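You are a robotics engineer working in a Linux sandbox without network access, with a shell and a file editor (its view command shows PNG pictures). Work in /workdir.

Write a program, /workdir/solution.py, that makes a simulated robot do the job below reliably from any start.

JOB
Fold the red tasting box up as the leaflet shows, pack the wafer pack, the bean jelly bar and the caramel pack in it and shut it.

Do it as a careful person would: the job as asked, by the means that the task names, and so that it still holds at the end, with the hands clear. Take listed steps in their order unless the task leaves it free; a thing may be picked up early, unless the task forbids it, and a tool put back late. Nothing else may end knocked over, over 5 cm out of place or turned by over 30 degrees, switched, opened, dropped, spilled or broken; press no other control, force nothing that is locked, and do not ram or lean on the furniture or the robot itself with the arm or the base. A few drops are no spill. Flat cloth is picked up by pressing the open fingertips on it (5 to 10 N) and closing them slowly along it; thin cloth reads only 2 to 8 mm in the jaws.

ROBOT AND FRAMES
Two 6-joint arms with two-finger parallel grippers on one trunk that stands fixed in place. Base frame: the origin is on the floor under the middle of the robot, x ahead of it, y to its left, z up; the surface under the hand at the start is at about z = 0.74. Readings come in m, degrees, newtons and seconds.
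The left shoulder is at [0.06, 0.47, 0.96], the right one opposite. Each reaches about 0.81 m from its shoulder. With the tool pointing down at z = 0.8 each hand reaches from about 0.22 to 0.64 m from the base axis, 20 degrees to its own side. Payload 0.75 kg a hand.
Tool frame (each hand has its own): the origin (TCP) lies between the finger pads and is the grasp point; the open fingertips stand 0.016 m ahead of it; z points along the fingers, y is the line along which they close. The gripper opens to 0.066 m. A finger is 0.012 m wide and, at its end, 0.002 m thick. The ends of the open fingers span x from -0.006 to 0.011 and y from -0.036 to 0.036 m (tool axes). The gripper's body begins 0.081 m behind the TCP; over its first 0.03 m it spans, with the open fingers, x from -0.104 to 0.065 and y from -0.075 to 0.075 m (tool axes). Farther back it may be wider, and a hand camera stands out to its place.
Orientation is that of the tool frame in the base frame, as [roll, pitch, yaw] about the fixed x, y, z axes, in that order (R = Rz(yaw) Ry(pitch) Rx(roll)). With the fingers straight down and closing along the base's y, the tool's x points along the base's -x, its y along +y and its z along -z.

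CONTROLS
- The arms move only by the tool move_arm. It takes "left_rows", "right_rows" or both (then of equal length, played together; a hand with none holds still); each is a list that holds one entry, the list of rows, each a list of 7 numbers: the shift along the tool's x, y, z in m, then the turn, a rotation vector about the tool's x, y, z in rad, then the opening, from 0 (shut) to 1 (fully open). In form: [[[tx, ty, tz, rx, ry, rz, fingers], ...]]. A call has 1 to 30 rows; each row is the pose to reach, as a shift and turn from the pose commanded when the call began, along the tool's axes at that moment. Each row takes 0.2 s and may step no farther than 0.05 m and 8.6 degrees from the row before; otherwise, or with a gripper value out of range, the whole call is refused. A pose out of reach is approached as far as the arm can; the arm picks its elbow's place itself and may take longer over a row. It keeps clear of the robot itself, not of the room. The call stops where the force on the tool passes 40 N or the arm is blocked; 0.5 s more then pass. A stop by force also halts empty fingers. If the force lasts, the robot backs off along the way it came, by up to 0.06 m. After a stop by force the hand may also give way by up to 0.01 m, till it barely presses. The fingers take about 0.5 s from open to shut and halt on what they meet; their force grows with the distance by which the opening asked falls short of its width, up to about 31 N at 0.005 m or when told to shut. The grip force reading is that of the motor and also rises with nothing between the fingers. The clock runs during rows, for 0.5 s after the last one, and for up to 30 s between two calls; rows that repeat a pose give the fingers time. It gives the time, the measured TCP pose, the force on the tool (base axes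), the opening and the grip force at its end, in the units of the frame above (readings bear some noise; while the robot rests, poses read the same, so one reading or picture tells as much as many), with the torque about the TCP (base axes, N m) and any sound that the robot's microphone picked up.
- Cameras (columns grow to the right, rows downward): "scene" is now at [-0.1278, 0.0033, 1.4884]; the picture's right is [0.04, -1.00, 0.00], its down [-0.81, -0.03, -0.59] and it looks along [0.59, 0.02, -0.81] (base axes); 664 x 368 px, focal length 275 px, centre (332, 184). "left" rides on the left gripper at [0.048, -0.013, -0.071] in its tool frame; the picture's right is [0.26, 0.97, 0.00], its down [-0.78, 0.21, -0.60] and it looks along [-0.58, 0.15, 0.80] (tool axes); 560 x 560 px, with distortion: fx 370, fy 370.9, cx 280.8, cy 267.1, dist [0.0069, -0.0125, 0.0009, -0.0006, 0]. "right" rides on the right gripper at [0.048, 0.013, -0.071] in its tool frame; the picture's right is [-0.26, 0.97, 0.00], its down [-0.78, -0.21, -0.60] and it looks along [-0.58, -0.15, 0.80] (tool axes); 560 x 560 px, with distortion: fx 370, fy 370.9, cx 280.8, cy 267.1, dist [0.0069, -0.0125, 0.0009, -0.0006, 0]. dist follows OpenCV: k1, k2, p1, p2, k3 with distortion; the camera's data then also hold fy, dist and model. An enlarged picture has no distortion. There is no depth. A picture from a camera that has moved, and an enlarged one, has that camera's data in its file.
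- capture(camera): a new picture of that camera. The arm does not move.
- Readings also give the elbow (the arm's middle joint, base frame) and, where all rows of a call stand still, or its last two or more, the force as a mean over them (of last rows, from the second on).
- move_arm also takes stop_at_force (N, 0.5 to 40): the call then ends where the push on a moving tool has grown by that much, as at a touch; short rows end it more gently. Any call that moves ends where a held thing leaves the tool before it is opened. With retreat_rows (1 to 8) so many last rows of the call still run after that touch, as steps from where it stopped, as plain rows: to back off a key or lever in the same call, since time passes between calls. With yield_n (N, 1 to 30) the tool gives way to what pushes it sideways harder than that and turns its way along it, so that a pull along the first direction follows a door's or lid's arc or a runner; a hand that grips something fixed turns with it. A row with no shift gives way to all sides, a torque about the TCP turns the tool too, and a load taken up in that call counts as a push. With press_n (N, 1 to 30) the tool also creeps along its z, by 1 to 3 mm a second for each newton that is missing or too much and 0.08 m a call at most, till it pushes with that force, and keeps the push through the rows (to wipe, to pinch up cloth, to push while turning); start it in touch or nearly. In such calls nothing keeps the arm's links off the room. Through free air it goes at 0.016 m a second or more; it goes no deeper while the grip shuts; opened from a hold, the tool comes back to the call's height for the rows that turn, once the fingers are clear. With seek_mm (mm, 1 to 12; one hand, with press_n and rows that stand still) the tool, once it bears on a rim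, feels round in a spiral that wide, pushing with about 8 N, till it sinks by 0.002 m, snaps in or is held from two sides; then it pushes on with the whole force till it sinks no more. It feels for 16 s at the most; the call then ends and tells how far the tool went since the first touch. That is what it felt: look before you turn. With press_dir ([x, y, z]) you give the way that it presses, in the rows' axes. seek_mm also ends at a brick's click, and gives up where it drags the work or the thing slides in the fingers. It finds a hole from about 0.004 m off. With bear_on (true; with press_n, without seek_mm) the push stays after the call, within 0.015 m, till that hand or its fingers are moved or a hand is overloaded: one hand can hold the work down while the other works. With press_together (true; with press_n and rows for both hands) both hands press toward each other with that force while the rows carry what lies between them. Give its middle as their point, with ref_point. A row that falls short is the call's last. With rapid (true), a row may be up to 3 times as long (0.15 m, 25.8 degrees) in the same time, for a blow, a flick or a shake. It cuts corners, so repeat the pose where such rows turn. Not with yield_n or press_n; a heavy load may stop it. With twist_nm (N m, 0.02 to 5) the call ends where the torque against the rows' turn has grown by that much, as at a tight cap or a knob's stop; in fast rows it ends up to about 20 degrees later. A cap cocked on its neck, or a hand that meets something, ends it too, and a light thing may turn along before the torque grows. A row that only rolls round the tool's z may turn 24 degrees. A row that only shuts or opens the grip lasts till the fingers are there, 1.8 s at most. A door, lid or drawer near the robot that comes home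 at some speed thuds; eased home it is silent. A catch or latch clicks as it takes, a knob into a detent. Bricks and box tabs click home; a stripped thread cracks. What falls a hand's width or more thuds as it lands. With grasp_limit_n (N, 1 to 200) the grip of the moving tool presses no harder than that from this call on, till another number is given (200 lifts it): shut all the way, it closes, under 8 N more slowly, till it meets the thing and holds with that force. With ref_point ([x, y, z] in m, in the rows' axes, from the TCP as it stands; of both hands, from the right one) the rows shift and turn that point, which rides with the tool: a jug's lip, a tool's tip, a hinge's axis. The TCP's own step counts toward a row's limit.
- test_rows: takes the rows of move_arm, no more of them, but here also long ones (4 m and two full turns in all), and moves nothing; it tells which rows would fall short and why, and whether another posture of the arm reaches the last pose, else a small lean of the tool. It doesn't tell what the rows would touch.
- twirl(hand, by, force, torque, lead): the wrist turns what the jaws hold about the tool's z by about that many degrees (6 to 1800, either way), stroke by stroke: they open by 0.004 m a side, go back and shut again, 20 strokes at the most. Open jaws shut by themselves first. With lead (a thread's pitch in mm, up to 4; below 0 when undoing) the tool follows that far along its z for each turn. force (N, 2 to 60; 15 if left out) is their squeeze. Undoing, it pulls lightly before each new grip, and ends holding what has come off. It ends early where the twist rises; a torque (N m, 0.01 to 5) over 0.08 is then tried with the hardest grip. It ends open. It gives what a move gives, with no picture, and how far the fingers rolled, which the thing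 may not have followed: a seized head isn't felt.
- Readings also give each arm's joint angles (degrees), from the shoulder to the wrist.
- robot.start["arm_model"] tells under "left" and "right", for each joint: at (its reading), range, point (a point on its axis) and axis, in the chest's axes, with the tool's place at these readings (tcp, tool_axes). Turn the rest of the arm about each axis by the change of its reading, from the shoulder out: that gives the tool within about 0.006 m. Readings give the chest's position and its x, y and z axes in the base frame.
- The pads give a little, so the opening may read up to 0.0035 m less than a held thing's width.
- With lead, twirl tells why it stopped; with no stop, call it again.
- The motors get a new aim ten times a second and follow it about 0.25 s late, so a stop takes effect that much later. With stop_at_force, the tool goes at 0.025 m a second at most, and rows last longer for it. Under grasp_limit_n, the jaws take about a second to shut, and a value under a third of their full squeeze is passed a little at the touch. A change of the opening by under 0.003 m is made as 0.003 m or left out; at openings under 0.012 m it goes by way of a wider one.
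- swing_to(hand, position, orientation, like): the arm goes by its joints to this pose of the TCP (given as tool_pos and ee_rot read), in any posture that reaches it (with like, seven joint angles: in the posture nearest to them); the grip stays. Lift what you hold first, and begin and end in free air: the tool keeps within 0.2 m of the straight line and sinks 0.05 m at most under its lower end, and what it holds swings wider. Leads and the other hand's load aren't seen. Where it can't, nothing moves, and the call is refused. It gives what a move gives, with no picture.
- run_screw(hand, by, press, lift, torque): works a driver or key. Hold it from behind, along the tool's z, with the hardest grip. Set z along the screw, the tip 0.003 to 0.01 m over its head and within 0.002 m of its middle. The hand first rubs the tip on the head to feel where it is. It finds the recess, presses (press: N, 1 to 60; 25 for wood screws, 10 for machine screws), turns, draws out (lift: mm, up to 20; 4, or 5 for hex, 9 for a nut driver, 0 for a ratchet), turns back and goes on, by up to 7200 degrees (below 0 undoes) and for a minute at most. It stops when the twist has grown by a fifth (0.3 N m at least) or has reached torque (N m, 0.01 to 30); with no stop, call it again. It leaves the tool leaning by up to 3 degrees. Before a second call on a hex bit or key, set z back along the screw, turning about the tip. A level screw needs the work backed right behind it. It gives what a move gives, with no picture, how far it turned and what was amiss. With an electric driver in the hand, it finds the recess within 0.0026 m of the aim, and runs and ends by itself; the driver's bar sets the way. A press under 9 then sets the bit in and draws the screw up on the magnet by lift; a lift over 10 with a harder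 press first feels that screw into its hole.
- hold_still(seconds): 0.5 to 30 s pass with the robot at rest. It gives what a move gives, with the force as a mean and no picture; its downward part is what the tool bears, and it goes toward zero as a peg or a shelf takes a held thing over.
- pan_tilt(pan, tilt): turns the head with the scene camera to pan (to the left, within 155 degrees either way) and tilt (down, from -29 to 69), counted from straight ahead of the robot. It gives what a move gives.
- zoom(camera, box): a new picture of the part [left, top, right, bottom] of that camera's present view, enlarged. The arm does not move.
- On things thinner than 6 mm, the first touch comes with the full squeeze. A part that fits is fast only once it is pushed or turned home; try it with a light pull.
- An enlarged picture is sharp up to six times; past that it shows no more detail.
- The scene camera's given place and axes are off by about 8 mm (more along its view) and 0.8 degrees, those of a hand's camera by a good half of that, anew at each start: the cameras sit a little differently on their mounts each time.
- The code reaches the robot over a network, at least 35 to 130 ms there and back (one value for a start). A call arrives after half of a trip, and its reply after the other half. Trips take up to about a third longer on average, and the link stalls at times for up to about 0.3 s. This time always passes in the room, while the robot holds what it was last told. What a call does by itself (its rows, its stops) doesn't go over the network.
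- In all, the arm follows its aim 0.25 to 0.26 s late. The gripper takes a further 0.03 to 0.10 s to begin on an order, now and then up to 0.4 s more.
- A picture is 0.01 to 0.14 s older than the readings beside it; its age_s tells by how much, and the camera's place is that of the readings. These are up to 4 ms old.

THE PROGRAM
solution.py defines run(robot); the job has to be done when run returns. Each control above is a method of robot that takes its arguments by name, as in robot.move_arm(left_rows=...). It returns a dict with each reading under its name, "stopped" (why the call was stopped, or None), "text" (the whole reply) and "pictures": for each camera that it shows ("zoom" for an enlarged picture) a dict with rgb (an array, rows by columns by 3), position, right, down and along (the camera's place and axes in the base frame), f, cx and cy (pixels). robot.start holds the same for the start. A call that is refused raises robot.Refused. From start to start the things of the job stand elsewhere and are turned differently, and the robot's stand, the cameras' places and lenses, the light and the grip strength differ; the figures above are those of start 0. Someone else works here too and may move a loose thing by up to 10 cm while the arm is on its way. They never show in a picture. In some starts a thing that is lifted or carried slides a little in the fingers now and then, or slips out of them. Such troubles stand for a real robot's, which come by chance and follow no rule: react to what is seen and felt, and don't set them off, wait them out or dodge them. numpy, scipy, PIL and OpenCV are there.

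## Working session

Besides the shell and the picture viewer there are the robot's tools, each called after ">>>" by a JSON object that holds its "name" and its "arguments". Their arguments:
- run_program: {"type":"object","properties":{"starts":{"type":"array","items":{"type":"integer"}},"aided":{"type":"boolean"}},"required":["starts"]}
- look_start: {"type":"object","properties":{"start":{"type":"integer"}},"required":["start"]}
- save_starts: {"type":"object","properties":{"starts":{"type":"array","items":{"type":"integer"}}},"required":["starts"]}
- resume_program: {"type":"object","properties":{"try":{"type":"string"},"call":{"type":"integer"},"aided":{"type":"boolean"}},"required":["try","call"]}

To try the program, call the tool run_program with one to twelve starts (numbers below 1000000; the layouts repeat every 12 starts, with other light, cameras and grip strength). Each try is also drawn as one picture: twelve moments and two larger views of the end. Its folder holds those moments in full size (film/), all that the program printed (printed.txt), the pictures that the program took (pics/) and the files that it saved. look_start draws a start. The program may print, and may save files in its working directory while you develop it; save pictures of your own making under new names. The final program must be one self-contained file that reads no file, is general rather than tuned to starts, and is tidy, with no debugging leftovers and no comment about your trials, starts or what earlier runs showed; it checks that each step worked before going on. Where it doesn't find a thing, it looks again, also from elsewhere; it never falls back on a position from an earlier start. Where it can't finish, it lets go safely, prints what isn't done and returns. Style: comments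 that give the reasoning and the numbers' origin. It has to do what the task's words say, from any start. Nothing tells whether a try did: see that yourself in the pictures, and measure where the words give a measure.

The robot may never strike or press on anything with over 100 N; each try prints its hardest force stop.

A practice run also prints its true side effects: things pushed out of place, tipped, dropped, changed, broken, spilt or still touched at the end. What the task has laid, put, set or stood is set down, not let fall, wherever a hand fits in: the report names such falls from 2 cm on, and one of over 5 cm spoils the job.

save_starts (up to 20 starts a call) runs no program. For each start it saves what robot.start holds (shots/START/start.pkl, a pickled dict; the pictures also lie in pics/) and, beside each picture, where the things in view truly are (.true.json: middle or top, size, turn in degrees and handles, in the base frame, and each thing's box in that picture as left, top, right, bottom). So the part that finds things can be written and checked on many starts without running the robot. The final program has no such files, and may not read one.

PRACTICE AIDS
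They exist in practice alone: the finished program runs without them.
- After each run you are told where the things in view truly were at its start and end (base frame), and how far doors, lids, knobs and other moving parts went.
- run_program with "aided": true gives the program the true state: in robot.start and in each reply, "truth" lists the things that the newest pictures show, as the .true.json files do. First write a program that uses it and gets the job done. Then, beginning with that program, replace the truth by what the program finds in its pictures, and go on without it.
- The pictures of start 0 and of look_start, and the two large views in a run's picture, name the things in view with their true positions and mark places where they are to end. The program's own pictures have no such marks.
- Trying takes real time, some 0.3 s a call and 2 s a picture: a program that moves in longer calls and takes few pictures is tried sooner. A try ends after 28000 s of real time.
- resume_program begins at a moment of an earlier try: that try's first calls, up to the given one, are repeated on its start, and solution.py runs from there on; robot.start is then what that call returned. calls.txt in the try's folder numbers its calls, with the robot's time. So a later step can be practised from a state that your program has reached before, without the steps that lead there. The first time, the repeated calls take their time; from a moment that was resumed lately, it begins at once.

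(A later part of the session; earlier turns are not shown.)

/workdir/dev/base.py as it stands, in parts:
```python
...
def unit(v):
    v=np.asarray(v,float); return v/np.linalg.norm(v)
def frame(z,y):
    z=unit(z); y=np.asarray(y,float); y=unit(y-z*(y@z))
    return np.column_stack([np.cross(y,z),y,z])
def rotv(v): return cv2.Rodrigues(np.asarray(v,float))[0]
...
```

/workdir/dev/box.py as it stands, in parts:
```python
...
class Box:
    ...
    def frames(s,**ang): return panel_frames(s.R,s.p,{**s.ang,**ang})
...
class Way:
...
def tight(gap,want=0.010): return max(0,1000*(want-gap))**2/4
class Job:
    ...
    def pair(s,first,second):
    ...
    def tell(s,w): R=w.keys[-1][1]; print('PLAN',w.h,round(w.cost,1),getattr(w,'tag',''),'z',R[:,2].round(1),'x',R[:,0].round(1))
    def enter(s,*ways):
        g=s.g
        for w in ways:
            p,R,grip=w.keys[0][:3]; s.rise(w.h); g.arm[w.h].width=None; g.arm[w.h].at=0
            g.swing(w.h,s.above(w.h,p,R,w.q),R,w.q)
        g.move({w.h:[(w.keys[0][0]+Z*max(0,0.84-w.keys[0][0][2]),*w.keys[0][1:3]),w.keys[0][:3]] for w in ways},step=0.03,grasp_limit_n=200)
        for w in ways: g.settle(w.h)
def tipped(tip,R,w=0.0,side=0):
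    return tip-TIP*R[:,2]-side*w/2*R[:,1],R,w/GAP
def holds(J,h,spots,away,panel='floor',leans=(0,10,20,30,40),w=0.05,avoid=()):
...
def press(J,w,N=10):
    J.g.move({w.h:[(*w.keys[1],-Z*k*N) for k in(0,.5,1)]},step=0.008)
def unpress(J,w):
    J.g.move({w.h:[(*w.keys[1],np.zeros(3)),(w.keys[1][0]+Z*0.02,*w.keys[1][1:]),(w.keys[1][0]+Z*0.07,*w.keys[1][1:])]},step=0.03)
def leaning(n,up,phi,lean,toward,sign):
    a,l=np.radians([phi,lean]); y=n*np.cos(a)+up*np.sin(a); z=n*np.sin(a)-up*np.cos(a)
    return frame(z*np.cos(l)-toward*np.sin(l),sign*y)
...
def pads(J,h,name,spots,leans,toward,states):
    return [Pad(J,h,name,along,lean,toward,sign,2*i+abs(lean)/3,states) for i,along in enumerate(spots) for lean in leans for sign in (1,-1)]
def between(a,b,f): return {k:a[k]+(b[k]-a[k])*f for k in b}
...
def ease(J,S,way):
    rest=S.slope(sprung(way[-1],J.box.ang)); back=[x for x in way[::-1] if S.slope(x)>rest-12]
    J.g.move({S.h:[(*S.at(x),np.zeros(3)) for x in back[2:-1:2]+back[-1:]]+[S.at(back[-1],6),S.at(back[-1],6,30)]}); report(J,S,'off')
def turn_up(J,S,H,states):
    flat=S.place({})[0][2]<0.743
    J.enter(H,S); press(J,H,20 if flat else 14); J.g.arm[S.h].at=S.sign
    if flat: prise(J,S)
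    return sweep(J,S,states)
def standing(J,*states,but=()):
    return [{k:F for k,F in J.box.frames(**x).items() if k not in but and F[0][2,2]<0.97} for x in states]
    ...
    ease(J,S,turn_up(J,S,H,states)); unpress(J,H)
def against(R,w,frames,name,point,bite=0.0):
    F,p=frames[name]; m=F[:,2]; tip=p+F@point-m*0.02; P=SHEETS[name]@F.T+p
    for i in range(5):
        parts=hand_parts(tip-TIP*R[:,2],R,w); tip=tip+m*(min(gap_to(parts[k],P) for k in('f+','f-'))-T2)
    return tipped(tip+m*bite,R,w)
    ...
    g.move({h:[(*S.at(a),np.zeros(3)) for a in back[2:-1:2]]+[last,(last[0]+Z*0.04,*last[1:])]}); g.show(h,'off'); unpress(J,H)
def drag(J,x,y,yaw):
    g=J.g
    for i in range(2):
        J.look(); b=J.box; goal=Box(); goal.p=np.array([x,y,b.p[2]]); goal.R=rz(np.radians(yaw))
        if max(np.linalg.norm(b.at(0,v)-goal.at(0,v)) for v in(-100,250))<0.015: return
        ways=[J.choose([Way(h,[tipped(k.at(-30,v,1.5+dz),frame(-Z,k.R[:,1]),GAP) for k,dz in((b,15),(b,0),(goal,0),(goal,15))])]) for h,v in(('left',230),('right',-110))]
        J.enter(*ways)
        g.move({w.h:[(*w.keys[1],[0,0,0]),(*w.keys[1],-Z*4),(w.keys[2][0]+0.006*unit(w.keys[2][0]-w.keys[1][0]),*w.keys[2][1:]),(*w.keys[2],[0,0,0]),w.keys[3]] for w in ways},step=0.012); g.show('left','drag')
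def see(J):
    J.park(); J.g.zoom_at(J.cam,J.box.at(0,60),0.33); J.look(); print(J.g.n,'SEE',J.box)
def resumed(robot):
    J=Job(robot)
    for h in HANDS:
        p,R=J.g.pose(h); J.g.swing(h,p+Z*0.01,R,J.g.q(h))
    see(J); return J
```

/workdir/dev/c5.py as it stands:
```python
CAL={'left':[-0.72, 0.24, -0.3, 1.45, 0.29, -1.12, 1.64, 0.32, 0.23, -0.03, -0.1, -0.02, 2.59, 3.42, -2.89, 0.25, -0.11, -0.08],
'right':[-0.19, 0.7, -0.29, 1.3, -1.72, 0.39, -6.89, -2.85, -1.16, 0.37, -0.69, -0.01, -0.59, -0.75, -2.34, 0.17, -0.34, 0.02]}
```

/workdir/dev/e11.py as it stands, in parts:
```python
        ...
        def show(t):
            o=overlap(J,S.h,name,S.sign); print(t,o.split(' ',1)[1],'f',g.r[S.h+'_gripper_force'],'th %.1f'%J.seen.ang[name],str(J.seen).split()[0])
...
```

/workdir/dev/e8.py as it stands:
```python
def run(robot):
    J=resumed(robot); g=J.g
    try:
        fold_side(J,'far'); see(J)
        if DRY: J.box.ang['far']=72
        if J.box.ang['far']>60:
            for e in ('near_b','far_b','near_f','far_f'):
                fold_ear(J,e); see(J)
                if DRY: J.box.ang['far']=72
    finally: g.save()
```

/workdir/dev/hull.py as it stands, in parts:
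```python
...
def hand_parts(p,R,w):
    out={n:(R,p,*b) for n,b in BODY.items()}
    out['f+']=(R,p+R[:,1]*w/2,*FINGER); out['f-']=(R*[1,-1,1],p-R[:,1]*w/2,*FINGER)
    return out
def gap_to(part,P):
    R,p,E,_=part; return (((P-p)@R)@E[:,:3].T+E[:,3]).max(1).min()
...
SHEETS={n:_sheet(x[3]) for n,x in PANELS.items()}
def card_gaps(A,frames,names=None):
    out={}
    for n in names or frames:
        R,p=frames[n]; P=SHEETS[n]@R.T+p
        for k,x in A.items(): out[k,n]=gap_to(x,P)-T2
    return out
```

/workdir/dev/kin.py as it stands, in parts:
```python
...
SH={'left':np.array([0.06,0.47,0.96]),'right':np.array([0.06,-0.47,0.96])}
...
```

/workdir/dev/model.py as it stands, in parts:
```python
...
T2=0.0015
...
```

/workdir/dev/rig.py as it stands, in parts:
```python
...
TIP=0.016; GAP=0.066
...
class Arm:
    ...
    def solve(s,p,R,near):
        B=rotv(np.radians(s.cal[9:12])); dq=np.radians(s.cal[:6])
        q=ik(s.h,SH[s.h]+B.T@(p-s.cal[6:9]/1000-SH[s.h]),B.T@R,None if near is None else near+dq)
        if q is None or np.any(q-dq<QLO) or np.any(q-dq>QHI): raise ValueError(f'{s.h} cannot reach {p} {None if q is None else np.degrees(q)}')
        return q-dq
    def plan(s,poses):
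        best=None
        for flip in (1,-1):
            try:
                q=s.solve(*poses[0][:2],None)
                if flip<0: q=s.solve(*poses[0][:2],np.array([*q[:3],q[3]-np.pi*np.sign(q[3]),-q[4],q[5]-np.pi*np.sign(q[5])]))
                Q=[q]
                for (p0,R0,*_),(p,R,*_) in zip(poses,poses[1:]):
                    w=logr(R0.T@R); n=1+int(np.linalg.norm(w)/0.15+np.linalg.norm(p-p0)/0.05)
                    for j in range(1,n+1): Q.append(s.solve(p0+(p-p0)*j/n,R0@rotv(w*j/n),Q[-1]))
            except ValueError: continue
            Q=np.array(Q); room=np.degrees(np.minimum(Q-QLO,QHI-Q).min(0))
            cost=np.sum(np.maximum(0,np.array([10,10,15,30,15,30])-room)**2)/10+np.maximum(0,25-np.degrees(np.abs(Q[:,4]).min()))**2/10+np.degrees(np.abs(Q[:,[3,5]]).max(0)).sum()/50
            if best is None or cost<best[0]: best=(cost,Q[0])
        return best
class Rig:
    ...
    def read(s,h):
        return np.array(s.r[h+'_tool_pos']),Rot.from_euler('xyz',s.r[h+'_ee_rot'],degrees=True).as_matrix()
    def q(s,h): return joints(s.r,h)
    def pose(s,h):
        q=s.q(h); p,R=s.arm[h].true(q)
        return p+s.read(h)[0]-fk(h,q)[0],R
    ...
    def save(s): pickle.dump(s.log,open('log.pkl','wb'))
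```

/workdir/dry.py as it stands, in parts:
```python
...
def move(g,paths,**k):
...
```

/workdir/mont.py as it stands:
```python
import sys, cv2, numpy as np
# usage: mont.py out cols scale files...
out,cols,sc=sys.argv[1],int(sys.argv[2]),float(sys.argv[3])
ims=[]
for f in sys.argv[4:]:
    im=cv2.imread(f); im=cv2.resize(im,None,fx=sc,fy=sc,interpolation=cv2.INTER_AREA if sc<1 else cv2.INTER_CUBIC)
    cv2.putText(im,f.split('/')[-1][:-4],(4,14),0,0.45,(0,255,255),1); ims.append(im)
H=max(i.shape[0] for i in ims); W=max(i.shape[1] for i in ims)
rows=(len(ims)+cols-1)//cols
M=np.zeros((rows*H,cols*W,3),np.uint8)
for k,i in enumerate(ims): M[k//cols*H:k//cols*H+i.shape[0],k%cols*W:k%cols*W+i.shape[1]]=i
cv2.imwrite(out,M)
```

View /workdir/runs/034_start5/film.png

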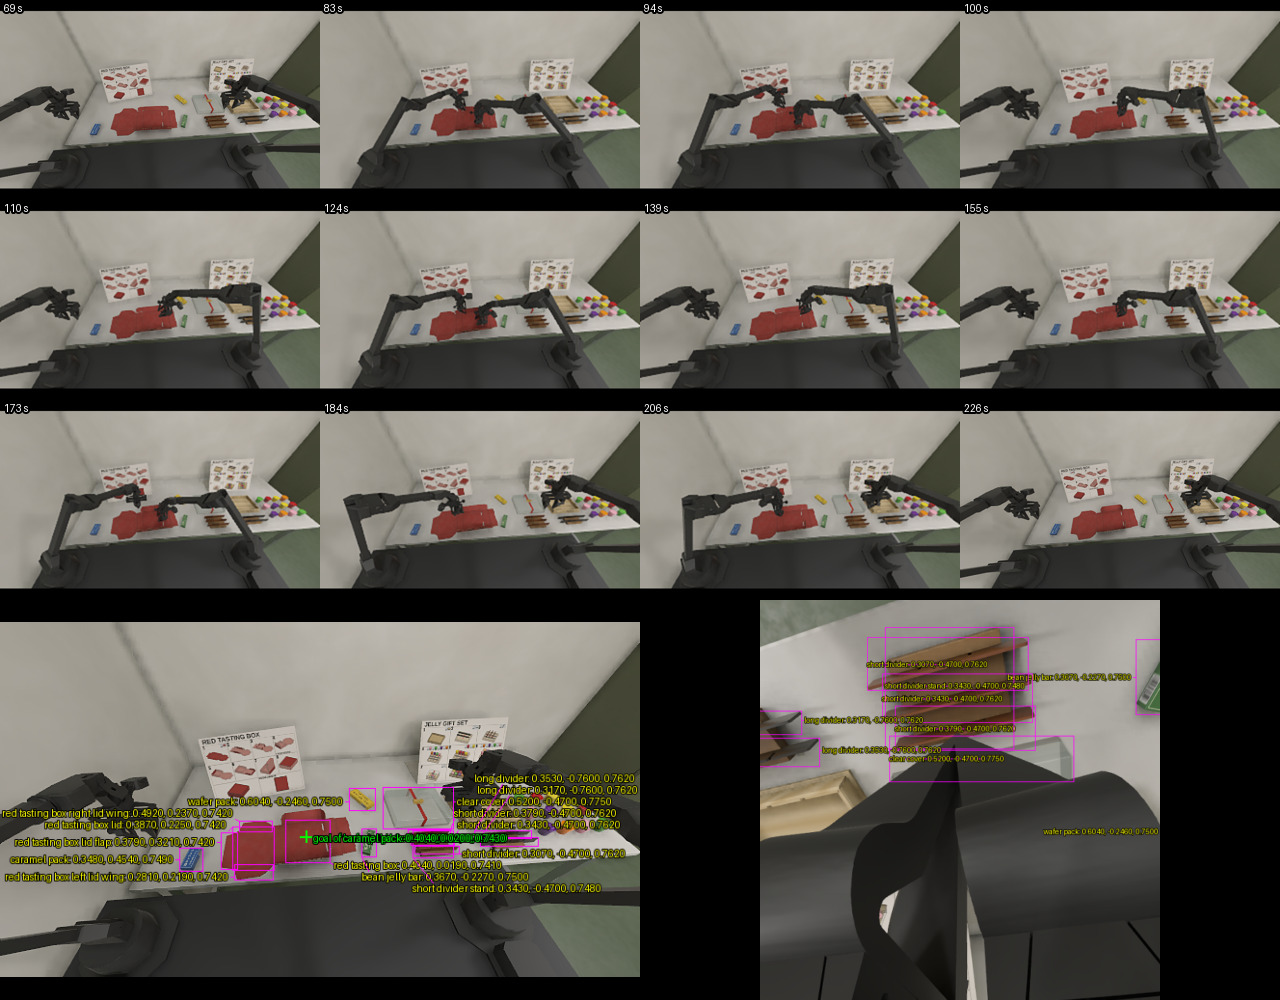

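```bash
cd /workdir
python3 - <<'E'
import re
s=open('dev/box.py').read()
i=s.index('def against('); j=s.index('def drag(')
new='''class Pinch(Way):
    def __init__(s,J,h,name,point,into,sign,cost,states,w=0.04,back=0.03):
        s.box=J.box; s.name=name; s.point=np.array([*point,0])/1000; s.into=unit([*into,0]); s.sign=sign; s.states=states; s.tag=(point,into,sign)
        Way.__init__(s,h,[s.at(states[0],w,back)]+[s.at(states[0],w)]+[s.at(x) for x in states[1:]],cost)
    def at(s,ang,w=0.0,back=0.0):
        R,p=s.box.frames(**ang)[s.name]; z=R@s.into
        return p+R@s.point-back*z,frame(z,s.sign*R[:,2]),w/GAP
def steps(a,b,by=12):
    n=1+int(max(abs(b[k]-a[k]) for k in b)/by); return [between(a,b,(j+1)/n) for j in range(n)]
def fold_ear(J,name,top=147):
    g=J.g; b=J.box; V=b.R[:,1]; k=1 if name.endswith('b') else -1; h,o=('left','right') if k>0 else('right','left')
    side=name[:-2]; s=1 if side=='far' else -1; rest=0.56*(top-12)
    states=[{side:84,name:x} for x in(b.ang[name],50,100,top)]
    ways=[Pinch(J,h,name,(s*138,k*(78.2+36)),(-s*np.cos(t),k*np.sin(t)),sign,abs(t)*20,states,w=0.05) for t in np.radians((0,8,-8)) for sign in(1,-1)]
    S,H,_=J.pair(ways,holds(J,o,[(0,-k*40),(0,-k*60),(-s*30,-k*50)],-k*V,avoid=standing(J,{}))); J.tell(S); J.tell(H)
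    J.enter(H,S); press(J,H,10)
    g.move({h:[S.keys[1]]}); g.move({h:[S.at(states[0])]},grasp_limit_n=20); g.show(h,'grip'); g.arm[h].width=0.05
    for a,c in zip(states,states[1:]): g.move({h:[S.at(x) for x in steps(a,c)]},turn=8); g.show(h,c[name])
    end={side:80,name:rest}
    g.move({h:[S.at(x) for x in steps(states[-1],end)]},turn=8); g.show(h,'back'); g.arm[h].width=None
    g.move({h:[S.at(end,0.035),S.at(end,0.035,0.04)]}); g.show(h,'off'); unpress(J,H)
'''
open('dev/box.py','w').write(s[:i]+new+s[j:])
open('dev/e8.py','w').write('''def run(robot):
    J=resumed(robot); g=J.g
    try:
        for e in ('near_b','far_b','near_f','far_f'):
            fold_ear(J,e); see(J)
    finally: g.save()
''')
E
./mk box.py c5.py e8.py && python3 dry.py 5 034 24
```

```text
tight {}
left min [  0. -23. 125.  -2.  74.   1.] max [  1. -21. 127.  -1.  76.   1.]
right min [  6. -21. 123.  -2.  76.   5.] max [  6. -19. 125.  -2.  78.   5.]Traceback (most recent call last):
  File "/workdir/dry.py", line 59, in <module>
    with contextlib.redirect_stdout(buf): S['run'](m)
                                          ~~~~~~~~^^^
  File "solution.py", line 466, in run
    fold_ear(J,e); see(J)
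    ~~~~~~~~^^^^^
  File "solution.py", line 438, in fold_ear
    S,H,_=J.pair(ways,holds(J,o,[(0,-k*40),(0,-k*60),(-s*30,-k*50)],-k*V,avoid=standing(J,{}))); J.tell(S); J.tell(H)
          ~~~~~~^^^^^^^^^^^^^^^^^^^^^^^^^^^^^^^^^^^^^^^^^^^^^^^^^^^^^^^^^^^^^^^^^^^^^^^^^^^^^^^
  File "solution.py", line 323, in pair
    cost=s.check(a)+s.check(b)
                    ~~~~~~~^^^
  File "solution.py", line 311, in check
    w.cost+=max(tight(min(card_gaps(A,F).values()),0.006) for A in w.solids)
            ~~~^^^^^^^^^^^^^^^^^^^^^^^^^^^^^^^^^^^^^^^^^^^^^^^^^^^^^^^^^^^^^
  File "solution.py", line 311, in <genexpr>
    w.cost+=max(tight(min(card_gaps(A,F).values()),0.006) for A in w.solids)
                      ~~~^^^^^^^^^^^^^^^^^^^^^^^^^
ValueError: min() iterable argument is empty
```

```bash
cd /workdir && python3 - <<'E'
import pickle
L=pickle.load(open('runs/034_start5/log.pkl','rb'))
for e in L[:8]+L[22:25]:
    print(e[0],e[1],[(t['name'][16:],round(t['now'])) for t in e[3].get('truth',[]) if 'now' in t])
E
```

```text
1 capture [('lid flap', 0), ('left lid wing', 0), ('lid', 0), ('right lid wing', 0)]
2 swing_to [('lid flap', 0), ('left lid wing', 0), ('lid', 0)]
3 swing_to [('lid flap', 0), ('left lid wing', 0), ('lid', 0), ('right lid wing', 0)]
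4 swing_to [('lid flap', 0), ('left lid wing', 0), ('lid', 0), ('right lid wing', 0)]
5 swing_to [('lid flap', 0), ('left lid wing', 0), ('lid', 0), ('right lid wing', 0)]
6 zoom [('lid flap', 0), ('left lid wing', 0), ('lid', 0), ('right lid wing', 0)]
7 swing_to [('left front ear', -4), ('left side', 72), ('front wall', 0), ('wall top', 0), ('inner wall', 0), ('right front ear', 0), ('left back ear', -4), ('right side', 13), ('back wall', 0), ('right back ear', 0), ('lid flap', 0)]
8 swing_to [('right back ear', 0), ('left front ear', -4), ('left side', 72), ('front wall', 0), ('right side', 13), ('wall top', 0), ('inner wall', 0), ('back wall', 0), ('right lid wing', 0), ('left back ear', -4), ('right front ear', 0)]
23 swing_to [('lid flap', 0), ('left lid wing', 0), ('lid', 0), ('right lid wing', 0)]
24 zoom [('lid flap', 0), ('left lid wing', 0), ('lid', 0), ('right lid wing', 0)]
25 swing_to [('front wall', 0), ('left front ear', -4), ('wall top', 0), ('left side', 72), ('inner wall', 0), ('right front ear', 0), ('right side', 67), ('back wall', 0), ('left back ear', -4), ('right back ear', 0), ('lid flap', 0)]
```

```bash
cd /workdir && python3 - <<'E'
s=open('dev/box.py').read()
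s=s.replace("tight(min(card_gaps(A,F).values()),0.006)","tight(min(card_gaps(A,F).values(),default=1),0.006)")
s=s.replace("def resumed(robot):\n    J=Job(robot)\n","def resumed(robot,**ang):\n    J=Job(robot); J.lastang.update(ang)\n")
open('dev/box.py','w').write(s)
s=open('dev/e8.py').read().replace('resumed(robot)','resumed(robot,near=72,far=67,near_b=-4,near_f=-4)')
open('dev/e8.py','w').write(s)
E
./mk box.py c5.py e8.py && python3 dry.py 5 034 24
```

```text
PLAN gap 20 42
PLAN left 33.5 ((-138, 114.2), (np.float64(1.0), np.float64(0.0)), -1) z [ 0.1  0.  -1. ] x [-0.6  0.8 -0.1]
PLAN right 8.7 (0, -60, 40) z [-0.1  0.6 -0.8] x [-0.1  0.8  0.6]
PLAN gap 23 8
PLAN left 2.2 ((138, 114.2), (np.float64(-1.0), np.float64(0.0)), -1) z [-0.1 -0.  -1. ] x [-0.5 -0.9  0.1]
PLAN right 5.8 (0, -40, 30) z [-0.   0.5 -0.9] x [-0.1  0.9  0.5]
PLAN gap 20 15
PLAN right 6.4 ((-138, -114.2), (np.float64(1.0), np.float64(-0.0)), 1) z [ 0.1  0.  -1. ] x [-0.5 -0.9 -0.1]
PLAN left 8.9 (0, 60, 40) z [ 0.1 -0.6 -0.8] x [ 0.1 -0.8  0.6]
tight {}
left min [ -60.  -23.   45.  -83.   27. -162.] max [  1.  57. 127.  11.  82.  52.]
right min [  6. -21.  76. -11.  38.   1.] max [ 61.  48. 125.  61.  78. 151.]Traceback (most recent call last):
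  File "/workdir/dry.py", line 59, in <module>
    with contextlib.redirect_stdout(buf): S['run'](m)
                                          ~~~~~~~~^^^
  File "solution.py", line 466, in run
    fold_ear(J,e); see(J)
    ~~~~~~~~^^^^^
  File "solution.py", line 438, in fold_ear
    S,H,_=J.pair(ways,holds(J,o,[(0,-k*40),(0,-k*60),(-s*30,-k*50)],-k*V,avoid=standing(J,{}))); J.tell(S); J.tell(H)
          ~~~~~~^^^^^^^^^^^^^^^^^^^^^^^^^^^^^^^^^^^^^^^^^^^^^^^^^^^^^^^^^^^^^^^^^^^^^^^^^^^^^^^
  File "solution.py", line 321, in pair
    for _,a,b in sorted(((a.cost+b.cost,a,b) for a in s.reachable(first) for b in second),key=lambda x:x[0]):
                                                      ~~~~~~~~~~~^^^^^^^
  File "solution.py", line 304, in reachable
    if not out: raise ValueError('no way to reach')
                ^^^^^^^^^^^^^^^^^^^^^^^^^^^^^^^^^^^
ValueError: no way to reach
```

```bash
cd /workdir && sed -i 's/^    try:$/    try:\n        drag(J,0.36,0.0,0); see(J)\n        if DRY: J.box.p[:2]=0.36,0; J.box.R=np.eye(3); J.look=lambda:None/' dev/e8.py && ./mk box.py c5.py e8.py && python3 dry.py 5 034 24 | cut -c1-150
```

```text
PLAN left 0.8  z [-0. -0. -1.] x [-1.  0.  0.]
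PLAN right 1.1  z [-0. -0. -1.] x [-1.  0.  0.]
PLAN left 0.8  z [-0. -0. -1.] x [-1.  0.  0.]
PLAN right 1.1  z [-0. -0. -1.] x [-1.  0.  0.]
PLAN gap 20 47
PLAN left 38.7 ((-138, 114.2), (np.float64(1.0), np.float64(0.0)), -1) z [ 0.1  0.  -1. ] x [-0.5  0.8 -0.1]
PLAN right 8.8 (0, -60, 40) z [ 0.   0.6 -0.8] x [-0.   0.8  0.6]
PLAN gap 23 8
PLAN left 2.2 ((138, 114.2), (np.float64(-1.0), np.float64(0.0)), -1) z [-0.1  0.  -1. ] x [-0.5 -0.8  0.1]
PLAN right 5.9 (0, -40, 30) z [ 0.   0.5 -0.9] x [-0.   0.9  0.5]
PLAN gap 20 45
PLAN right 36.0 ((-138, -114.2), (np.float64(1.0), np.float64(-0.0)), 1) z [ 0.1  0.  -1. ] x [-0.5 -0.8 -0.1]
PLAN left 8.9 (0, 60, 40) z [-0.  -0.6 -0.8] x [ 0.  -0.8  0.6]
PLAN gap 23 8
PLAN right 2.4 ((138, -114.2), (np.float64(-1.0), np.float64(-0.0)), 1) z [-0.1  0.  -1. ] x [-0.5  0.8  0.1]
PLAN left 5.9 (0, 40, 30) z [-0.  -0.5 -0.9] x [ 0.  -0.9  0.5]
tight {(26, 'plate left'): 5, (27, 'plate left'): 5, (28, 'plate left'): 5, (60, 'plate right'): 5, (61, 'plate right'): 5, (62, 'plate right'): 5}
left min [ -64.  -23.   44.  -82.   27. -162.] max [  1.  58. 127.  11.  83.  52.]
right min [  6. -21.  39. -13.  30. -52.] max [ 64.  60. 125.  77.  86. 161.]
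dry ok
```

```bash
cd /workdir && sed -i 's/0\.36/0.372/g' dev/e8.py && ./mk box.py c5.py e8.py && python3 dry.py 5 034 24 | cut -c1-150 | tail -16
```

```text
PLAN right 1.0  z [-0. -0. -1.] x [-1.  0.  0.]
PLAN gap 20 36
PLAN left 27.3 ((-138, 114.2), (np.float64(1.0), np.float64(0.0)), -1) z [ 0.1  0.  -1. ] x [-0.5  0.8 -0.1]
PLAN right 8.8 (0, -60, 40) z [ 0.   0.6 -0.8] x [-0.   0.8  0.6]
PLAN gap 23 8
PLAN left 2.5 ((138, 114.2), (np.float64(-1.0), np.float64(0.0)), -1) z [-0.1  0.  -1. ] x [-0.5 -0.8  0.1]
PLAN right 5.9 (0, -40, 30) z [ 0.   0.5 -0.9] x [-0.   0.9  0.5]
PLAN gap 20 34
PLAN right 25.0 ((-138, -114.2), (np.float64(1.0), np.float64(-0.0)), 1) z [ 0.1  0.  -1. ] x [-0.5 -0.8 -0.1]
PLAN left 8.8 (0, 60, 40) z [-0.  -0.6 -0.8] x [ 0.  -0.8  0.6]
PLAN gap 23 11
PLAN right 6.0 ((138, -114.2), (np.float64(-0.9902680687415704), np.float64(-0.13917310096006544)), 1) z [-0.2  0.1 -1. ] x [-0.5  0.8  0.2]
PLAN left 4.9 (0, 40, 20) z [-0.  -0.3 -0.9] x [ 0.  -0.9  0.3]
tight {}
left min [ -63.  -23.   38.  -79.   29. -160.] max [  1.  60. 127.  11.  84.  53.]
right min [  6. -21.  33. -13.  31. -49.] max [ 63.  64. 125.  74.  98. 160.]Traceback (most recent call last):
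  File "/workdir/dry.py", line 59, in <module>
    with contextlib.redirect_stdout(buf): S['run'](m)
                                          ~~~~~~~~^^^
  File "solution.py", line 468, in run
    fold_ear(J,e); see(J)
    ~~~~~~~~^^^^^
  File "solution.py", line 444, in fold_ear
    g.move({h:[S.at(end,0.035),S.at(end,0.035,0.04)]}); g.show(h,'off'); unpress(J,H)
    ~~~~~~^^^^^^^^^^^^^^^^^^^^^^^^^^^^^^^^^^^^^^^^^^^^
  File "/workdir/dry.py", line 53, in move
    return _move(g,paths,**k)
  File "solution.py", line 201, in move
    q=a.solve(p0+(p-p0)*j/n,R0@rotv(w*j/n),a.q)
  File "solution.py", line 147, in solve
    if q is None or np.any(q-dq<QLO) or np.any(q-dq>QHI): raise ValueError(f'{s.h} cannot reach {p} {None if q is None else np.degrees(q)}')
                                                          ^^^^^^^^^^^^^^^^^^^^^^^^^^^^^^^^^^^^^^^^^^^^^^^^^^^^^^^^^^^^^^^^^^^^^^^^^^^^^^^^^^
ValueError: right cannot reach [ 0.4494 -0.0858  0.8314] None
```

```bash
cd /workdir && sed -i 's/S.at(end,0.035,0.04)/S.at(end,0.035,0.024)/; s/w=0.04,back=0.03/w=0.04,back=0.025/' dev/box.py && ./mk box.py c5.py e8.py && python3 dry.py 5 034 24 | cut -c1-150 | tail -4
```

```text
tight {}
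left min [ -63.  -23.   38.  -79.   29. -160.] max [  1.  60. 127.  11.  84.  53.]
right min [  6. -21.  24. -13.  31. -49.] max [ 63.  66. 125.  74. 104. 160.]
dry ok
```

>>> {"name": "resume_program", "arguments": {"try": "034_start5", "call": 95, "aided": true}}

```text
start 5: the program crashed; ended at 272 s after 76 calls; force stops 0; side effects: taster is still touched; taster right front ear is still touched; picture: runs/035_start5/film.png
truly, at the start (base frame, m): red tasting box middle [0.399, 0.015, 0.741], turned -6.0 degrees; wafer pack middle [0.604, -0.246, 0.75], turned 32.0 degrees; red tasting box inside top [0.399, 0.017, 0.743], turned -6.0 degrees; bean jelly bar middle [0.367, -0.227, 0.75], turned -24.0 degrees; caramel pack middle [0.348, 0.454, 0.749], turned -6.0 degrees; red tasting box inner wall middle [0.383, -0.146, 0.741], turned to 0.0 degrees (shut 90.0, open 0.0); red tasting box wall top middle [0.385, -0.118, 0.741], turned to -0.0 degrees (shut 90.0, open 0.0); red tasting box front wall middle [0.388, -0.091, 0.741], turned to -0.0 degrees (shut 90.0, open 0.0); red tasting box left front ear middle [0.273, -0.08, 0.741], turned to -0.0 degrees (shut 90.0, open 0.0); red tasting box right front ear middle [0.504, -0.104, 0.741], turned to -0.0 degrees (shut 90.0, open 0.0); red tasting box left back ear middle [0.295, 0.132, 0.741], turned to 0.0 degrees (shut 90.0, open 0.0); red tasting box back wall middle [0.41, 0.121, 0.741], turned to -0.0 degrees (shut 90.0, open 0.0); red tasting box left lid wing middle [0.316, 0.235, 0.741], turned to 0.0 degrees (shut 90.0, open 0.0); red tasting box lid middle [0.421, 0.221, 0.741], turned to 0.0 degrees (shut 90.0, open 0.0); red tasting box left side middle [0.284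, 0.027, 0.741], turned to 0.0 degrees (shut 90.0, open 0.0); red tasting box right side middle [0.515, 0.003, 0.741], turned to 0.0 degrees (shut 90.0, open 0.0)
truly, at the end (base frame, m): red tasting box middle [0.377, 0.002, 0.741], turned 1.0 degrees; wafer pack middle [0.604, -0.246, 0.75], turned 32.0 degrees; red tasting box inside top [0.377, 0.003, 0.743], turned 1.0 degrees; bean jelly bar middle [0.367, -0.227, 0.75], turned -24.0 degrees; caramel pack middle [0.348, 0.454, 0.749], turned -6.0 degrees; red tasting box right front ear middle [0.447, -0.082, 0.771], turned to 76.8 degrees (shut 90.0, open 0.0); red tasting box back wall middle [0.375, 0.108, 0.741], turned to 0.1 degrees (shut 90.0, open 0.0); red tasting box right back ear middle [0.445, 0.089, 0.77], turned to 73.7 degrees (shut 90.0, open 0.0); red tasting box left back ear middle [0.301, 0.085, 0.773], turned to 74.3 degrees (shut 90.0, open 0.0); red tasting box front wall middle [0.38, -0.105, 0.742], turned to 0.5 degrees (shut 90.0, open 0.0); red tasting box wall top middle [0.381, -0.133, 0.742], turned to -0.1 degrees (shut 90.0, open 0.0); red tasting box right side middle [0.473, 0.004, 0.766], turned to 80.0 degrees (shut 90.0, open 0.0); red tasting box left side middle [0.278, -0.001, 0.765], turned to 72.3 degrees (shut 90.0, open 0.0); red tasting box inner wall middle [0.381, -0.16, 0.742], turned to 0.0 degrees (shut 90.0, open 0.0); red tasting box left front ear middle [0.307, -0.086, 0.773], turned to 74.4 degrees (shut 90.0, open 0.0); red tasting box lid middle [0.372, 0.209, 0.742], turned to -0.1 degrees (shut 90.0, open 0.0)
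truly, parts that move: red tasting box inner wall turns from 90 (shut) to 0 (open) degrees: 0 at the start, 0 to 0.1 on the way, 0 at the end; red tasting box wall top turns from 90 (shut) to 0 (open) degrees: -0 at the start, -0.1 to -0 on the way, -0.1 at the end; red tasting box front wall turns from 90 (shut) to 0 (open) degrees: -0 at the start, -0 to 0.6 on the way, 0.5 at the end; red tasting box left front ear turns from 90 (shut) to 0 (open) degrees: -0 at the start, -4.1 to 146.5 on the way, 74.4 at the end; red tasting box right front ear turns from 90 (shut) to 0 (open) degrees: -0 at the start, -0.1 to 146.7 on the way, 76.8 at the end; red tasting box left back ear turns from 90 (shut) to 0 (open) degrees: 0 at the start, -3.9 to 145.9 on the way, 74.3 at the end; red tasting box back wall turns from 90 (shut) to 0 (open) degrees: -0 at the start, -0.3 to 0.1 on the way, 0.1 at the end; red tasting box left lid wing turns from 90 (shut) to 0 (open) degrees: 0 at the start, 0 to 0.2 on the way, 0.1 at the end
3]
55 grip r e 0.8 -3.4 -2.3 r 0 0 0 F -2 -5 2 w 2.0 20.6 377,1,1.3 far=67 near=84 far_b=74 near_b=74 near_f=-4
56 50 r e 3.3 -2.5 -2.0 r 0 0 1 F -3 -5 1 w 2.1 20.1 377,1,1.3 far=67 near=84 far_b=74 near_b=74 near_f=49
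57 100 r e 3.7 -0.2 -0.9 r 0 0 1 F -2 -6 1 w 2.1 20.5 377,1,1.3 far=67 near=82 far_b=74 near_b=74 near_f=99
58 147 r e 1.2 2.7 -1.1 r 0 0 0 F -4 -8 2 w 2.3 20.9 377,1,1.3 far=67 near=81 far_b=74 near_b=74 near_f=146
59 back r e 3.9 -0.9 -0.7 r 0 0 0 F 6 8 -4 w 2.0 20.8 377,1,1.3 far=67 near=79 far_b=74 near_b=74 near_f=76
60 off r e 0.7 0.3 0.3 r 0 0 0 F 4 8 -4 w 35.0 0.1 377,1,1.3 far=67 near=72 far_b=74 near_b=74 near_f=74
66 SEE 377,1,1.2 far=67 near=72 far_b=74 near_b=74 near_f=74
PLAN gap 23 15
PLAN right 9.1 ((138, -114.2), (np.float64(-0.9902680687415704), np.float64(-0.13917310096006544)), 1) z [-0.2  0.1 -1. ] x [-0.5  0.8  0.2]
PLAN left 6.2 (0, 40, 20) z [ 0.  -0.3 -0.9] x [ 0.  -0.9  0.3]
72 grip r e 1.0 -1.7 2.1 r 0 0 0 F 16 13 0 w 2.1 20.3 377,1,1.3 far=83 near=72 far_b=74 near_b=74 near_f=74
73 50 r e -0.7 -0.7 2.5 r 0 0 0 F -1 0 0 w 2.0 20.6 377,1,1.3 far=83 near=72 far_b=74 near_b=74 far_f=50 near_f=74
74 100 r e -1.5 2.3 2.6 r 0 0 0 F -17 -15 6 w 2.0 20.2 377,2,1.4 far=84 near=72 far_b=74 near_b=74 far_f=101 near_f=74
75 147 r e -0.7 3.9 2.7 r 0 0 0 F -14 -13 4 w 2.1 20.5 377,2,1.4 far=84 near=72 far_b=74 near_b=74 far_f=147 near_f=74
76 back r e -1.5 2.2 2.5 r 0 0 0 F 5 5 6 w 2.1 20.5 377,2,1.5 far=80 near=72 far_b=74 near_b=74 far_f=77 near_f=74
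Traceback (most recent call last):
  File "solution.py", line 468, in run
    fold_ear(J,e); see(J)
    ~~~~~~~~^^^^^
  File "solution.py", line 444, in fold_ear
    g.move({h:[S.at(end,0.035),S.at(end,0.035,0.024)]}); g.show(h,'off'); unpress(J,H)
    ~~~~~~^^^^^^^^^^^^^^^^^^^^^^^^^^^^^^^^^^^^^^^^^^^^^
  File "solution.py", line 201, in move
    q=a.solve(p0+(p-p0)*j/n,R0@rotv(w*j/n),a.q)
  File "solution.py", line 147, in solve
    if q is None or np.any(q-dq<QLO) or np.any(q-dq>QHI): raise ValueError(f'{s.h} cannot reach {p} {None if q is None else np.degrees(q)}')
                                                          ^^^^^^^^^^^^^^^^^^^^^^^^^^^^^^^^^^^^^^^^^^^^^^^^^^^^^^^^^^^^^^^^^^^^^^^^^^^^^^^^^^
ValueError: right cannot reach [ 0.4515 -0.084   0.8162] None
```

```bash
cd /workdir
python3 - <<'E'
s=open('dev/rig.py').read()
s=s.replace("    def plan(s,poses):","""    def within(s,p,R,near):
        tip=p+TIP*R[:,2]; axis=unit(np.cross(R[:,2],tip-SH[s.h]))
        for lean in range(40):
            L=rotv(axis*np.radians(lean))@R
            try: q=s.solve(tip-TIP*L[:,2],L,near)
            except ValueError: continue
            if q[1]<np.radians(67) and q[2]>np.radians(24): return q
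        raise ValueError(f'{s.h} hand cannot reach {p}')
    def plan(s,poses):""")
s=s.replace("q=a.solve(p0+(p-p0)*j/n,R0@rotv(w*j/n),a.q)\n                    a.fric","q=a.within(p0+(p-p0)*j/n,R0@rotv(w*j/n),a.q)\n                    a.fric")
open('dev/rig.py','w').write(s)
s=open('dev/box.py').read()
i=s.index('def drag(')
new='''CHAIN=('front','rim','inner')
def chain_at(*a): return dict(zip(CHAIN,a))
def raise_front(J):
    U,V=J.box.R[:,0],J.box.R[:,1]; states=[chain_at(*a) for a in((30,20,18),(60,25,22),(88,32,28))]
    S,H,_=J.pair(pads(J,'right','inner',(0,),(0,10),U,states),holds(J,'left',[(0,20),(0,45),(0,65)],V,avoid=standing(J,{}))); J.tell(S); J.tell(H)
    ease(J,S,turn_up(J,S,H,states)); unpress(J,H)
class Roll(Way):
    def __init__(s,J,h,sign):
        s.box=J.box; s.sign=sign; now={k:J.box.ang[k] for k in CHAIN}
        s.stages=[(now,-25,52),(chain_at(88,32,28),-25,52),(chain_at(92,46,46),-25,58),(chain_at(91,62,62),-20,50),(chain_at(90,76,76),-10,32),(chain_at(90,90,90),0,10)]
        first=s.at(*s.stages[0],out=10)
        Way.__init__(s,h,[(first[0]+Z*0.02,*first[1:]),first]+[s.at(*x) for x in s.stages[1:]])
    def at(s,ang,phi,w,out=0):
        F,p=s.box.frames(**ang)['inner']; V=s.box.R[:,1]; m=F[:,2]; R=leaning(-V,Z,phi,0,V,s.sign); point=p+F@np.array([0,-0.1735,-T2])
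        tip=point-m*0.02; P=SHEETS['inner']@F.T+p; lead='f-' if s.sign>0 else 'f+'
        for i in range(6): tip=tip+m*(gap_to(hand_parts(*tipped(tip,R,w/1000,-s.sign)[:2],w/1000)[lead],P)-T2)
        return tipped(tip-m*out/1000,R,w/1000,-s.sign)
def roll_front(J):
    g=J.g; V=J.box.R[:,1]
    S,H,_=J.pair([Roll(J,'right',sign) for sign in(1,-1)],holds(J,'left',[(0,30),(0,50),(0,65)],V,avoid=standing(J,{}))); J.tell(S); J.tell(H)
    J.enter(H,S); press(J,H,12); h=S.h; g.arm[h].at=-S.sign; g.move({h:[S.keys[1]]})
    for (a,p0,w0),(c,p1,w1) in zip(S.stages,S.stages[1:]):
        n=1+int(abs(sum(c.values())-sum(a.values()))/12); way=[]
        for f in np.arange(1,n+1)/n:
            x=between(a,c,f); m=J.box.frames(**x)['inner'][0][:,2]
            way.append((*S.at(x,p0+(p1-p0)*f,w0+(w1-w0)*f),m*np.interp(sum(x.values()),(60,90,200,250),(1,3.5,4,0))))
        g.move({h:way}); g.show(h,list(c.values()))
    p,R,_=S.keys[-1]; g.move({h:[(p,R,0)]}); g.show(h,'shut')
    g.move({h:[(p,R,0,-6*Z),(p,R,0,-6*Z)]}); g.show(h,'down')
    g.move({h:[(p,R,0,0*Z),(p,R,0.4)]}); g.show(h,'open')
    g.move({h:[(p+Z*0.05,R,0.6)]}); g.show(h,'up'); unpress(J,H)
'''
open('dev/box.py','w').write(s[:i]+new+s[i:])
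open('dev/e8.py','w').write('''def run(robot):
    J=Job(robot); g=J.g; J.lastang.update(near=72,far=67,near_b=74,near_f=74,far_b=74,far_f=74)
    p,R=g.pose('right'); g.move({'right':[(p,R,0.5)]}); g.move({'right':[(p+Z*0.03,R,0.5)]}); g.move({'left':[(g.pose('left')[0]+Z*0.06,g.pose('left')[1],0.75)]})
    try:
        see(J)
        raise_front(J); see(J)
        if DRY: J.box.ang.update(front=42,rim=11,inner=9)
        if J.box.ang['front']>30: roll_front(J); see(J)
    finally: g.save()
''')
E
./mk box.py c5.py e8.py && python3 dry.py 5 035 76 | cut -c1-150; tail -2 runs/035_start5/calls.txt
```

```text
PLAN gap 13 40
PLAN right 1.3 (0, 0) z [ 0.  -0.3 -1. ] x [-1. -0.  0.]
PLAN left 26.6 (0, 20, 40) z [ 0.  -0.6 -0.8] x [ 0.  -0.8  0.6]
PLAN gap 15 21
PLAN right 1.7  z [ 0. -0. -1.] x [-1. -0.  0.]
PLAN left 14.2 (0, 30, 30) z [ 0.  -0.5 -0.9] x [ 0.  -0.9  0.5]
tight {}
left min [ -48.  -22.   87.  -74.   26. -128.] max [  1.  43. 127.  -1.  74.   1.]
right min [  6. -20.  27.  -9.  38.   0.] max [ 53.  65. 125.  37. 103.  53.]
dry ok
170 269.2 s move_arm
171 272.2 s move_arm
```

```bash
cd /workdir && sed -i "s/(0,65)\],V,avoid/(0,65)],V,w=0.02,avoid/g" dev/box.py && ./mk box.py c5.py e8.py && python3 dry.py 5 035 76 | cut -c1-150
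```

```text
PLAN gap 20 9
PLAN right 1.3 (0, 0) z [ 0.  -0.3 -1. ] x [-1. -0.  0.]
PLAN left 8.0 (0, 45, 30) z [ 0.  -0.5 -0.9] x [ 0.  -0.9  0.5]
PLAN gap 28 9
PLAN right 1.7  z [ 0. -0. -1.] x [-1. -0.  0.]
PLAN left 7.5 (0, 30, 40) z [ 0.  -0.6 -0.8] x [ 0.  -0.8  0.6]
tight {}
left min [ -48.  -22.   87.  -76.   27. -128.] max [  1.  42. 127.  -1.  74.   1.]
right min [  6. -20.  27.  -9.  38.   0.] max [ 53.  65. 125.  37. 103.  53.]
dry ok
```

>>> {"name": "resume_program", "arguments": {"try": "035_start5", "call": 171, "aided": true}}

```text
start 5: the program ran to its end; ended at 338 s after 47 calls; force stops 0; side effects: none; picture: runs/036_start5/film.png
truly, at the start (base frame, m): red tasting box middle [0.399, 0.015, 0.741], turned -6.0 degrees; wafer pack middle [0.604, -0.246, 0.75], turned 32.0 degrees; red tasting box inside top [0.399, 0.017, 0.743], turned -6.0 degrees; bean jelly bar middle [0.367, -0.227, 0.75], turned -24.0 degrees; caramel pack middle [0.348, 0.454, 0.749], turned -6.0 degrees; red tasting box inner wall middle [0.383, -0.146, 0.741], turned to 0.0 degrees (shut 90.0, open 0.0); red tasting box wall top middle [0.385, -0.118, 0.741], turned to -0.0 degrees (shut 90.0, open 0.0); red tasting box front wall middle [0.388, -0.091, 0.741], turned to -0.0 degrees (shut 90.0, open 0.0); red tasting box left front ear middle [0.273, -0.08, 0.741], turned to -0.0 degrees (shut 90.0, open 0.0); red tasting box right front ear middle [0.504, -0.104, 0.741], turned to -0.0 degrees (shut 90.0, open 0.0); red tasting box left back ear middle [0.295, 0.132, 0.741], turned to 0.0 degrees (shut 90.0, open 0.0); red tasting box back wall middle [0.41, 0.121, 0.741], turned to -0.0 degrees (shut 90.0, open 0.0); red tasting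 box left lid wing middle [0.316, 0.235, 0.741], turned to 0.0 degrees (shut 90.0, open 0.0); red tasting box lid middle [0.421, 0.221, 0.741], turned to 0.0 degrees (shut 90.0, open 0.0); red tasting box left side middle [0.284, 0.027, 0.741], turned to 0.0 degrees (shut 90.0, open 0.0); red tasting box right side middle [0.515, 0.003, 0.741], turned to 0.0 degrees (shut 90.0, open 0.0)
truly, at the end (base frame, m): red tasting box middle [0.37, 0.018, 0.741], turned 0.0 degrees; wafer pack middle [0.604, -0.246, 0.75], turned 32.0 degrees; red tasting box inside top [0.37, 0.02, 0.743], turned 0.0 degrees; bean jelly bar middle [0.367, -0.227, 0.75], turned -24.0 degrees; caramel pack middle [0.348, 0.454, 0.749], turned -6.0 degrees; short divider middle [0.307, -0.47, 0.762], turned -90.0 degrees; short divider middle [0.343, -0.47, 0.762], turned -90.0 degrees; short divider middle [0.379, -0.47, 0.762], turned -90.0 degrees; short divider stand middle [0.343, -0.47, 0.748], turned -90.0 degrees; red tasting box lid flap middle [0.368, 0.322, 0.742], turned to 0.1 degrees (shut 90.0, open 0.0); clear cover middle [0.52, -0.47, 0.775], turned -90.0 degrees; red tasting box left lid wing middle [0.263, 0.228, 0.742], turned to 0.1 degrees (shut 90.0, open 0.0); red tasting box lid middle [0.369, 0.226, 0.741], turned to -0.0 degrees (shut 90.0, open 0.0); long divider middle [0.317, -0.76, 0.762], turned -90.0 degrees; red tasting box right lid wing middle [0.475, 0.23, 0.742], turned to 0.1 degrees (shut 90.0, open 0.0); long divider middle [0.353, -0.76, 0.762], turned -90.0 degrees
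truly, parts that move: red tasting box inner wall turns from 90 (shut) to 0 (open) degrees: 0 at the start, -2.2 to 29 on the way, 12.1 at the end; red tasting box wall top turns from 90 (shut) to 0 (open) degrees: -0 at the start, -1.8 to 64.5 on the way, 31.5 at the end; red tasting box front wall turns from 90 (shut) to 0 (open) degrees: -0 at the start, -0.1 to 116.8 on the way, 63.6 at the end; red tasting box left front ear turns from 90 (shut) to 0 (open) degrees: -0 at the start, -4.1 to 157 on the way, 87.9 at the end; red tasting box right front ear turns from 90 (shut) to 0 (open) degrees: -0 at the start, -0.1 to 157.1 on the way, 87.9 at the end; red tasting box left back ear turns from 90 (shut) to 0 (open) degrees: 0 at the start, -3.9 to 145.9 on the way, 74 at the end; red tasting box back wall turns from 90 (shut) to 0 (open) degrees: -0 at the start, -0.3 to 0.4 on the way, 0 at the end; red tasting box left lid wing turns from 90 (shut) to 0 (open) degrees: 0 at the start, 0 to 0.2 on the way, 0.1 at the end
7 near=72 far_b=74 near_b=74 far_f=74 near_f=74 rim=18 inner=22
16 down r10.7 ov12.6 f 0.1 e 1 -1 0 372,9,1.0 far=67 near=72 far_b=74 near_b=74 far_f=74 near_f=74 rim=5 inner=7
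17 touch r-2.1 ov8.0 f 5.6 e 0 6 2 372,9,1.0 far=67 near=72 far_b=74 near_b=74 far_f=74 near_f=74 rim=3 inner=6
18 [30, 20, 18] r-5.3 ov3.6 f 1.6 e 0 2 -1 372,9,0.9 far=67 near=72 far_b=74 near_b=74 far_f=74 near_f=74 front=19 rim=29 inner=22
19 [60, 25, 22] r-11.1 ov2.5 f 0.7 e -2 5 2 372,9,0.9 far=66 near=70 far_b=74 near_b=74 far_f=76 near_f=77 front=61 rim=27 inner=18
20 [88, 32, 28] r-19.8 ov2.8 f 0.2 e -1 1 0 372,9,0.9 far=65 near=69 far_b=74 near_b=74 far_f=109 near_f=108 front=96 rim=23 inner=16
21 off r8.8 ov28.1 f 0.1 e 0 0 -1 372,9,0.9 far=65 near=69 far_b=74 near_b=74 far_f=75 near_f=74 front=46 rim=12 inner=8
27 SEE 373,7,1.0 far=65 near=69 far_b=74 near_b=74 far_f=75 near_f=74 front=46 rim=12 inner=8
PLAN gap 28 9
PLAN right 1.7  z [ 0. -0. -1.] x [-1. -0.  0.]
PLAN left 6.9 (0, 30, 40) z [ 0.  -0.6 -0.8] x [ 0.  -0.8  0.6]
33 [88, 32, 28] r e -1.3 0.1 1.3 r 0 0 0 F -7 -9 5 w 51.7 0.0 372,8,0.9 far=64 near=68 far_b=74 near_b=74 far_f=111 near_f=110 front=97 rim=24 inner=16
34 [92, 46, 46] r e -0.3 2.9 10.2 r 0 0 -1 F -10 -11 16 w 58.1 0.5 372,8,0.9 far=68 near=69 far_b=74 near_b=74 far_f=134 near_f=133 front=102 rim=38 inner=25
35 [91, 62, 62] r e 0.1 9.8 27.0 r -2 -1 -2 F -17 -18 27 w 50.6 0.3 372,8,1.1 far=70 near=70 far_b=74 near_b=74 far_f=137 near_f=136 front=102 rim=39 inner=27
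36 [90, 76, 76] r e 1.2 19.3 36.5 r -4 -2 -1 F -15 -14 28 w 33.5 6.7 373,8,1.1 far=72 near=72 far_b=74 near_b=74 far_f=141 near_f=141 front=103 rim=41 inner=29
37 [90, 90, 90] r e 2.7 22.6 35.9 r -4 -2 -1 F -8 -6 24 w 11.6 7.1 373,9,1.3 far=63 near=63 far_b=74 near_b=74 far_f=156 near_f=156 front=110 rim=54 inner=18
38 shut r e 3.0 22.6 34.9 r -4 -3 -1 F -7 -4 22 w 0.0 25.7 373,9,1.3 far=57 near=58 far_b=74 near_b=74 far_f=154 near_f=154 front=114 rim=57 inner=11
39 down r e 2.9 25.1 32.9 r -5 -3 -1 F 8 14 25 w 0.0 25.5 373,9,1.3 far=54 near=54 far_b=74 near_b=74 far_f=157 near_f=157 front=117 rim=64 inner=11
40 open r e 2.3 27.1 39.0 r -5 -3 -1 F -2 2 15 w 24.9 0.1 373,9,1.3 far=52 near=53 far_b=74 near_b=74 far_f=146 near_f=146 front=105 rim=58 inner=14
41 up r e 1.3 1.7 4.7 r 0 0 0 F 0 1 -3 w 39.3 0.0 373,9,1.3 far=51 near=54 far_b=74 near_b=74 far_f=113 near_f=113 front=91 rim=42 inner=16
47 SEE 370,18,0.3 far=51 near=54 far_b=74 near_b=74 far_f=113 near_f=113 front=91 rim=42 inner=16
```

```bash
cd /workdir && ls runs/036_start5/pics | grep zoom.png; head -12 runs/036_start5/printed.txt; ls runs/036_start5/film; python3 mont.py /tmp/m.png 2 1 $(ls runs/036_start5/pics/*zoom.png)
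```

```text
221_zoom.png
241_zoom.png
262_zoom.png
9 SEE 371,4,1.2 far=67 near=72 far_b=74 near_b=74 far_f=74 near_f=74
PLAN gap 20 9
PLAN right 1.3 (0, 0) z [ 0.  -0.3 -1. ] x [-1. -0. -0.]
PLAN left 7.9 (0, 45, 30) z [ 0.  -0.5 -0.9] x [ 0.  -0.9  0.5]
15 lift r0.1 ov2.8 f 7.0 e 1 3 -7 372,9,1.0 far=67 near=72 far_b=74 near_b=74 far_f=74 near_f=74 rim=18 inner=22
16 down r10.7 ov12.6 f 0.1 e 1 -1 0 372,9,1.0 far=67 near=72 far_b=74 near_b=74 far_f=74 near_f=74 rim=5 inner=7
17 touch r-2.1 ov8.0 f 5.6 e 0 6 2 372,9,1.0 far=67 near=72 far_b=74 near_b=74 far_f=74 near_f=74 rim=3 inner=6
18 [30, 20, 18] r-5.3 ov3.6 f 1.6 e 0 2 -1 372,9,0.9 far=67 near=72 far_b=74 near_b=74 far_f=74 near_f=74 front=19 rim=29 inner=22
19 [60, 25, 22] r-11.1 ov2.5 f 0.7 e -2 5 2 372,9,0.9 far=66 near=70 far_b=74 near_b=74 far_f=76 near_f=77 front=61 rim=27 inner=18
20 [88, 32, 28] r-19.8 ov2.8 f 0.2 e -1 1 0 372,9,0.9 far=65 near=69 far_b=74 near_b=74 far_f=109 near_f=108 front=96 rim=23 inner=16
21 off r8.8 ov28.1 f 0.1 e 0 0 -1 372,9,0.9 far=65 near=69 far_b=74 near_b=74 far_f=75 near_f=74 front=46 rim=12 inner=8
27 SEE 373,7,1.0 far=65 near=69 far_b=74 near_b=74 far_f=75 near_f=74 front=46 rim=12 inner=8
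00_136s.png
01_152s.png
02_161s.png
03_181s.png
04_192s.png
05_214s.png
06_226s.png
07_255s.png
08_269s.png
09_287s.png
10_304s.png
11_338s.png
```

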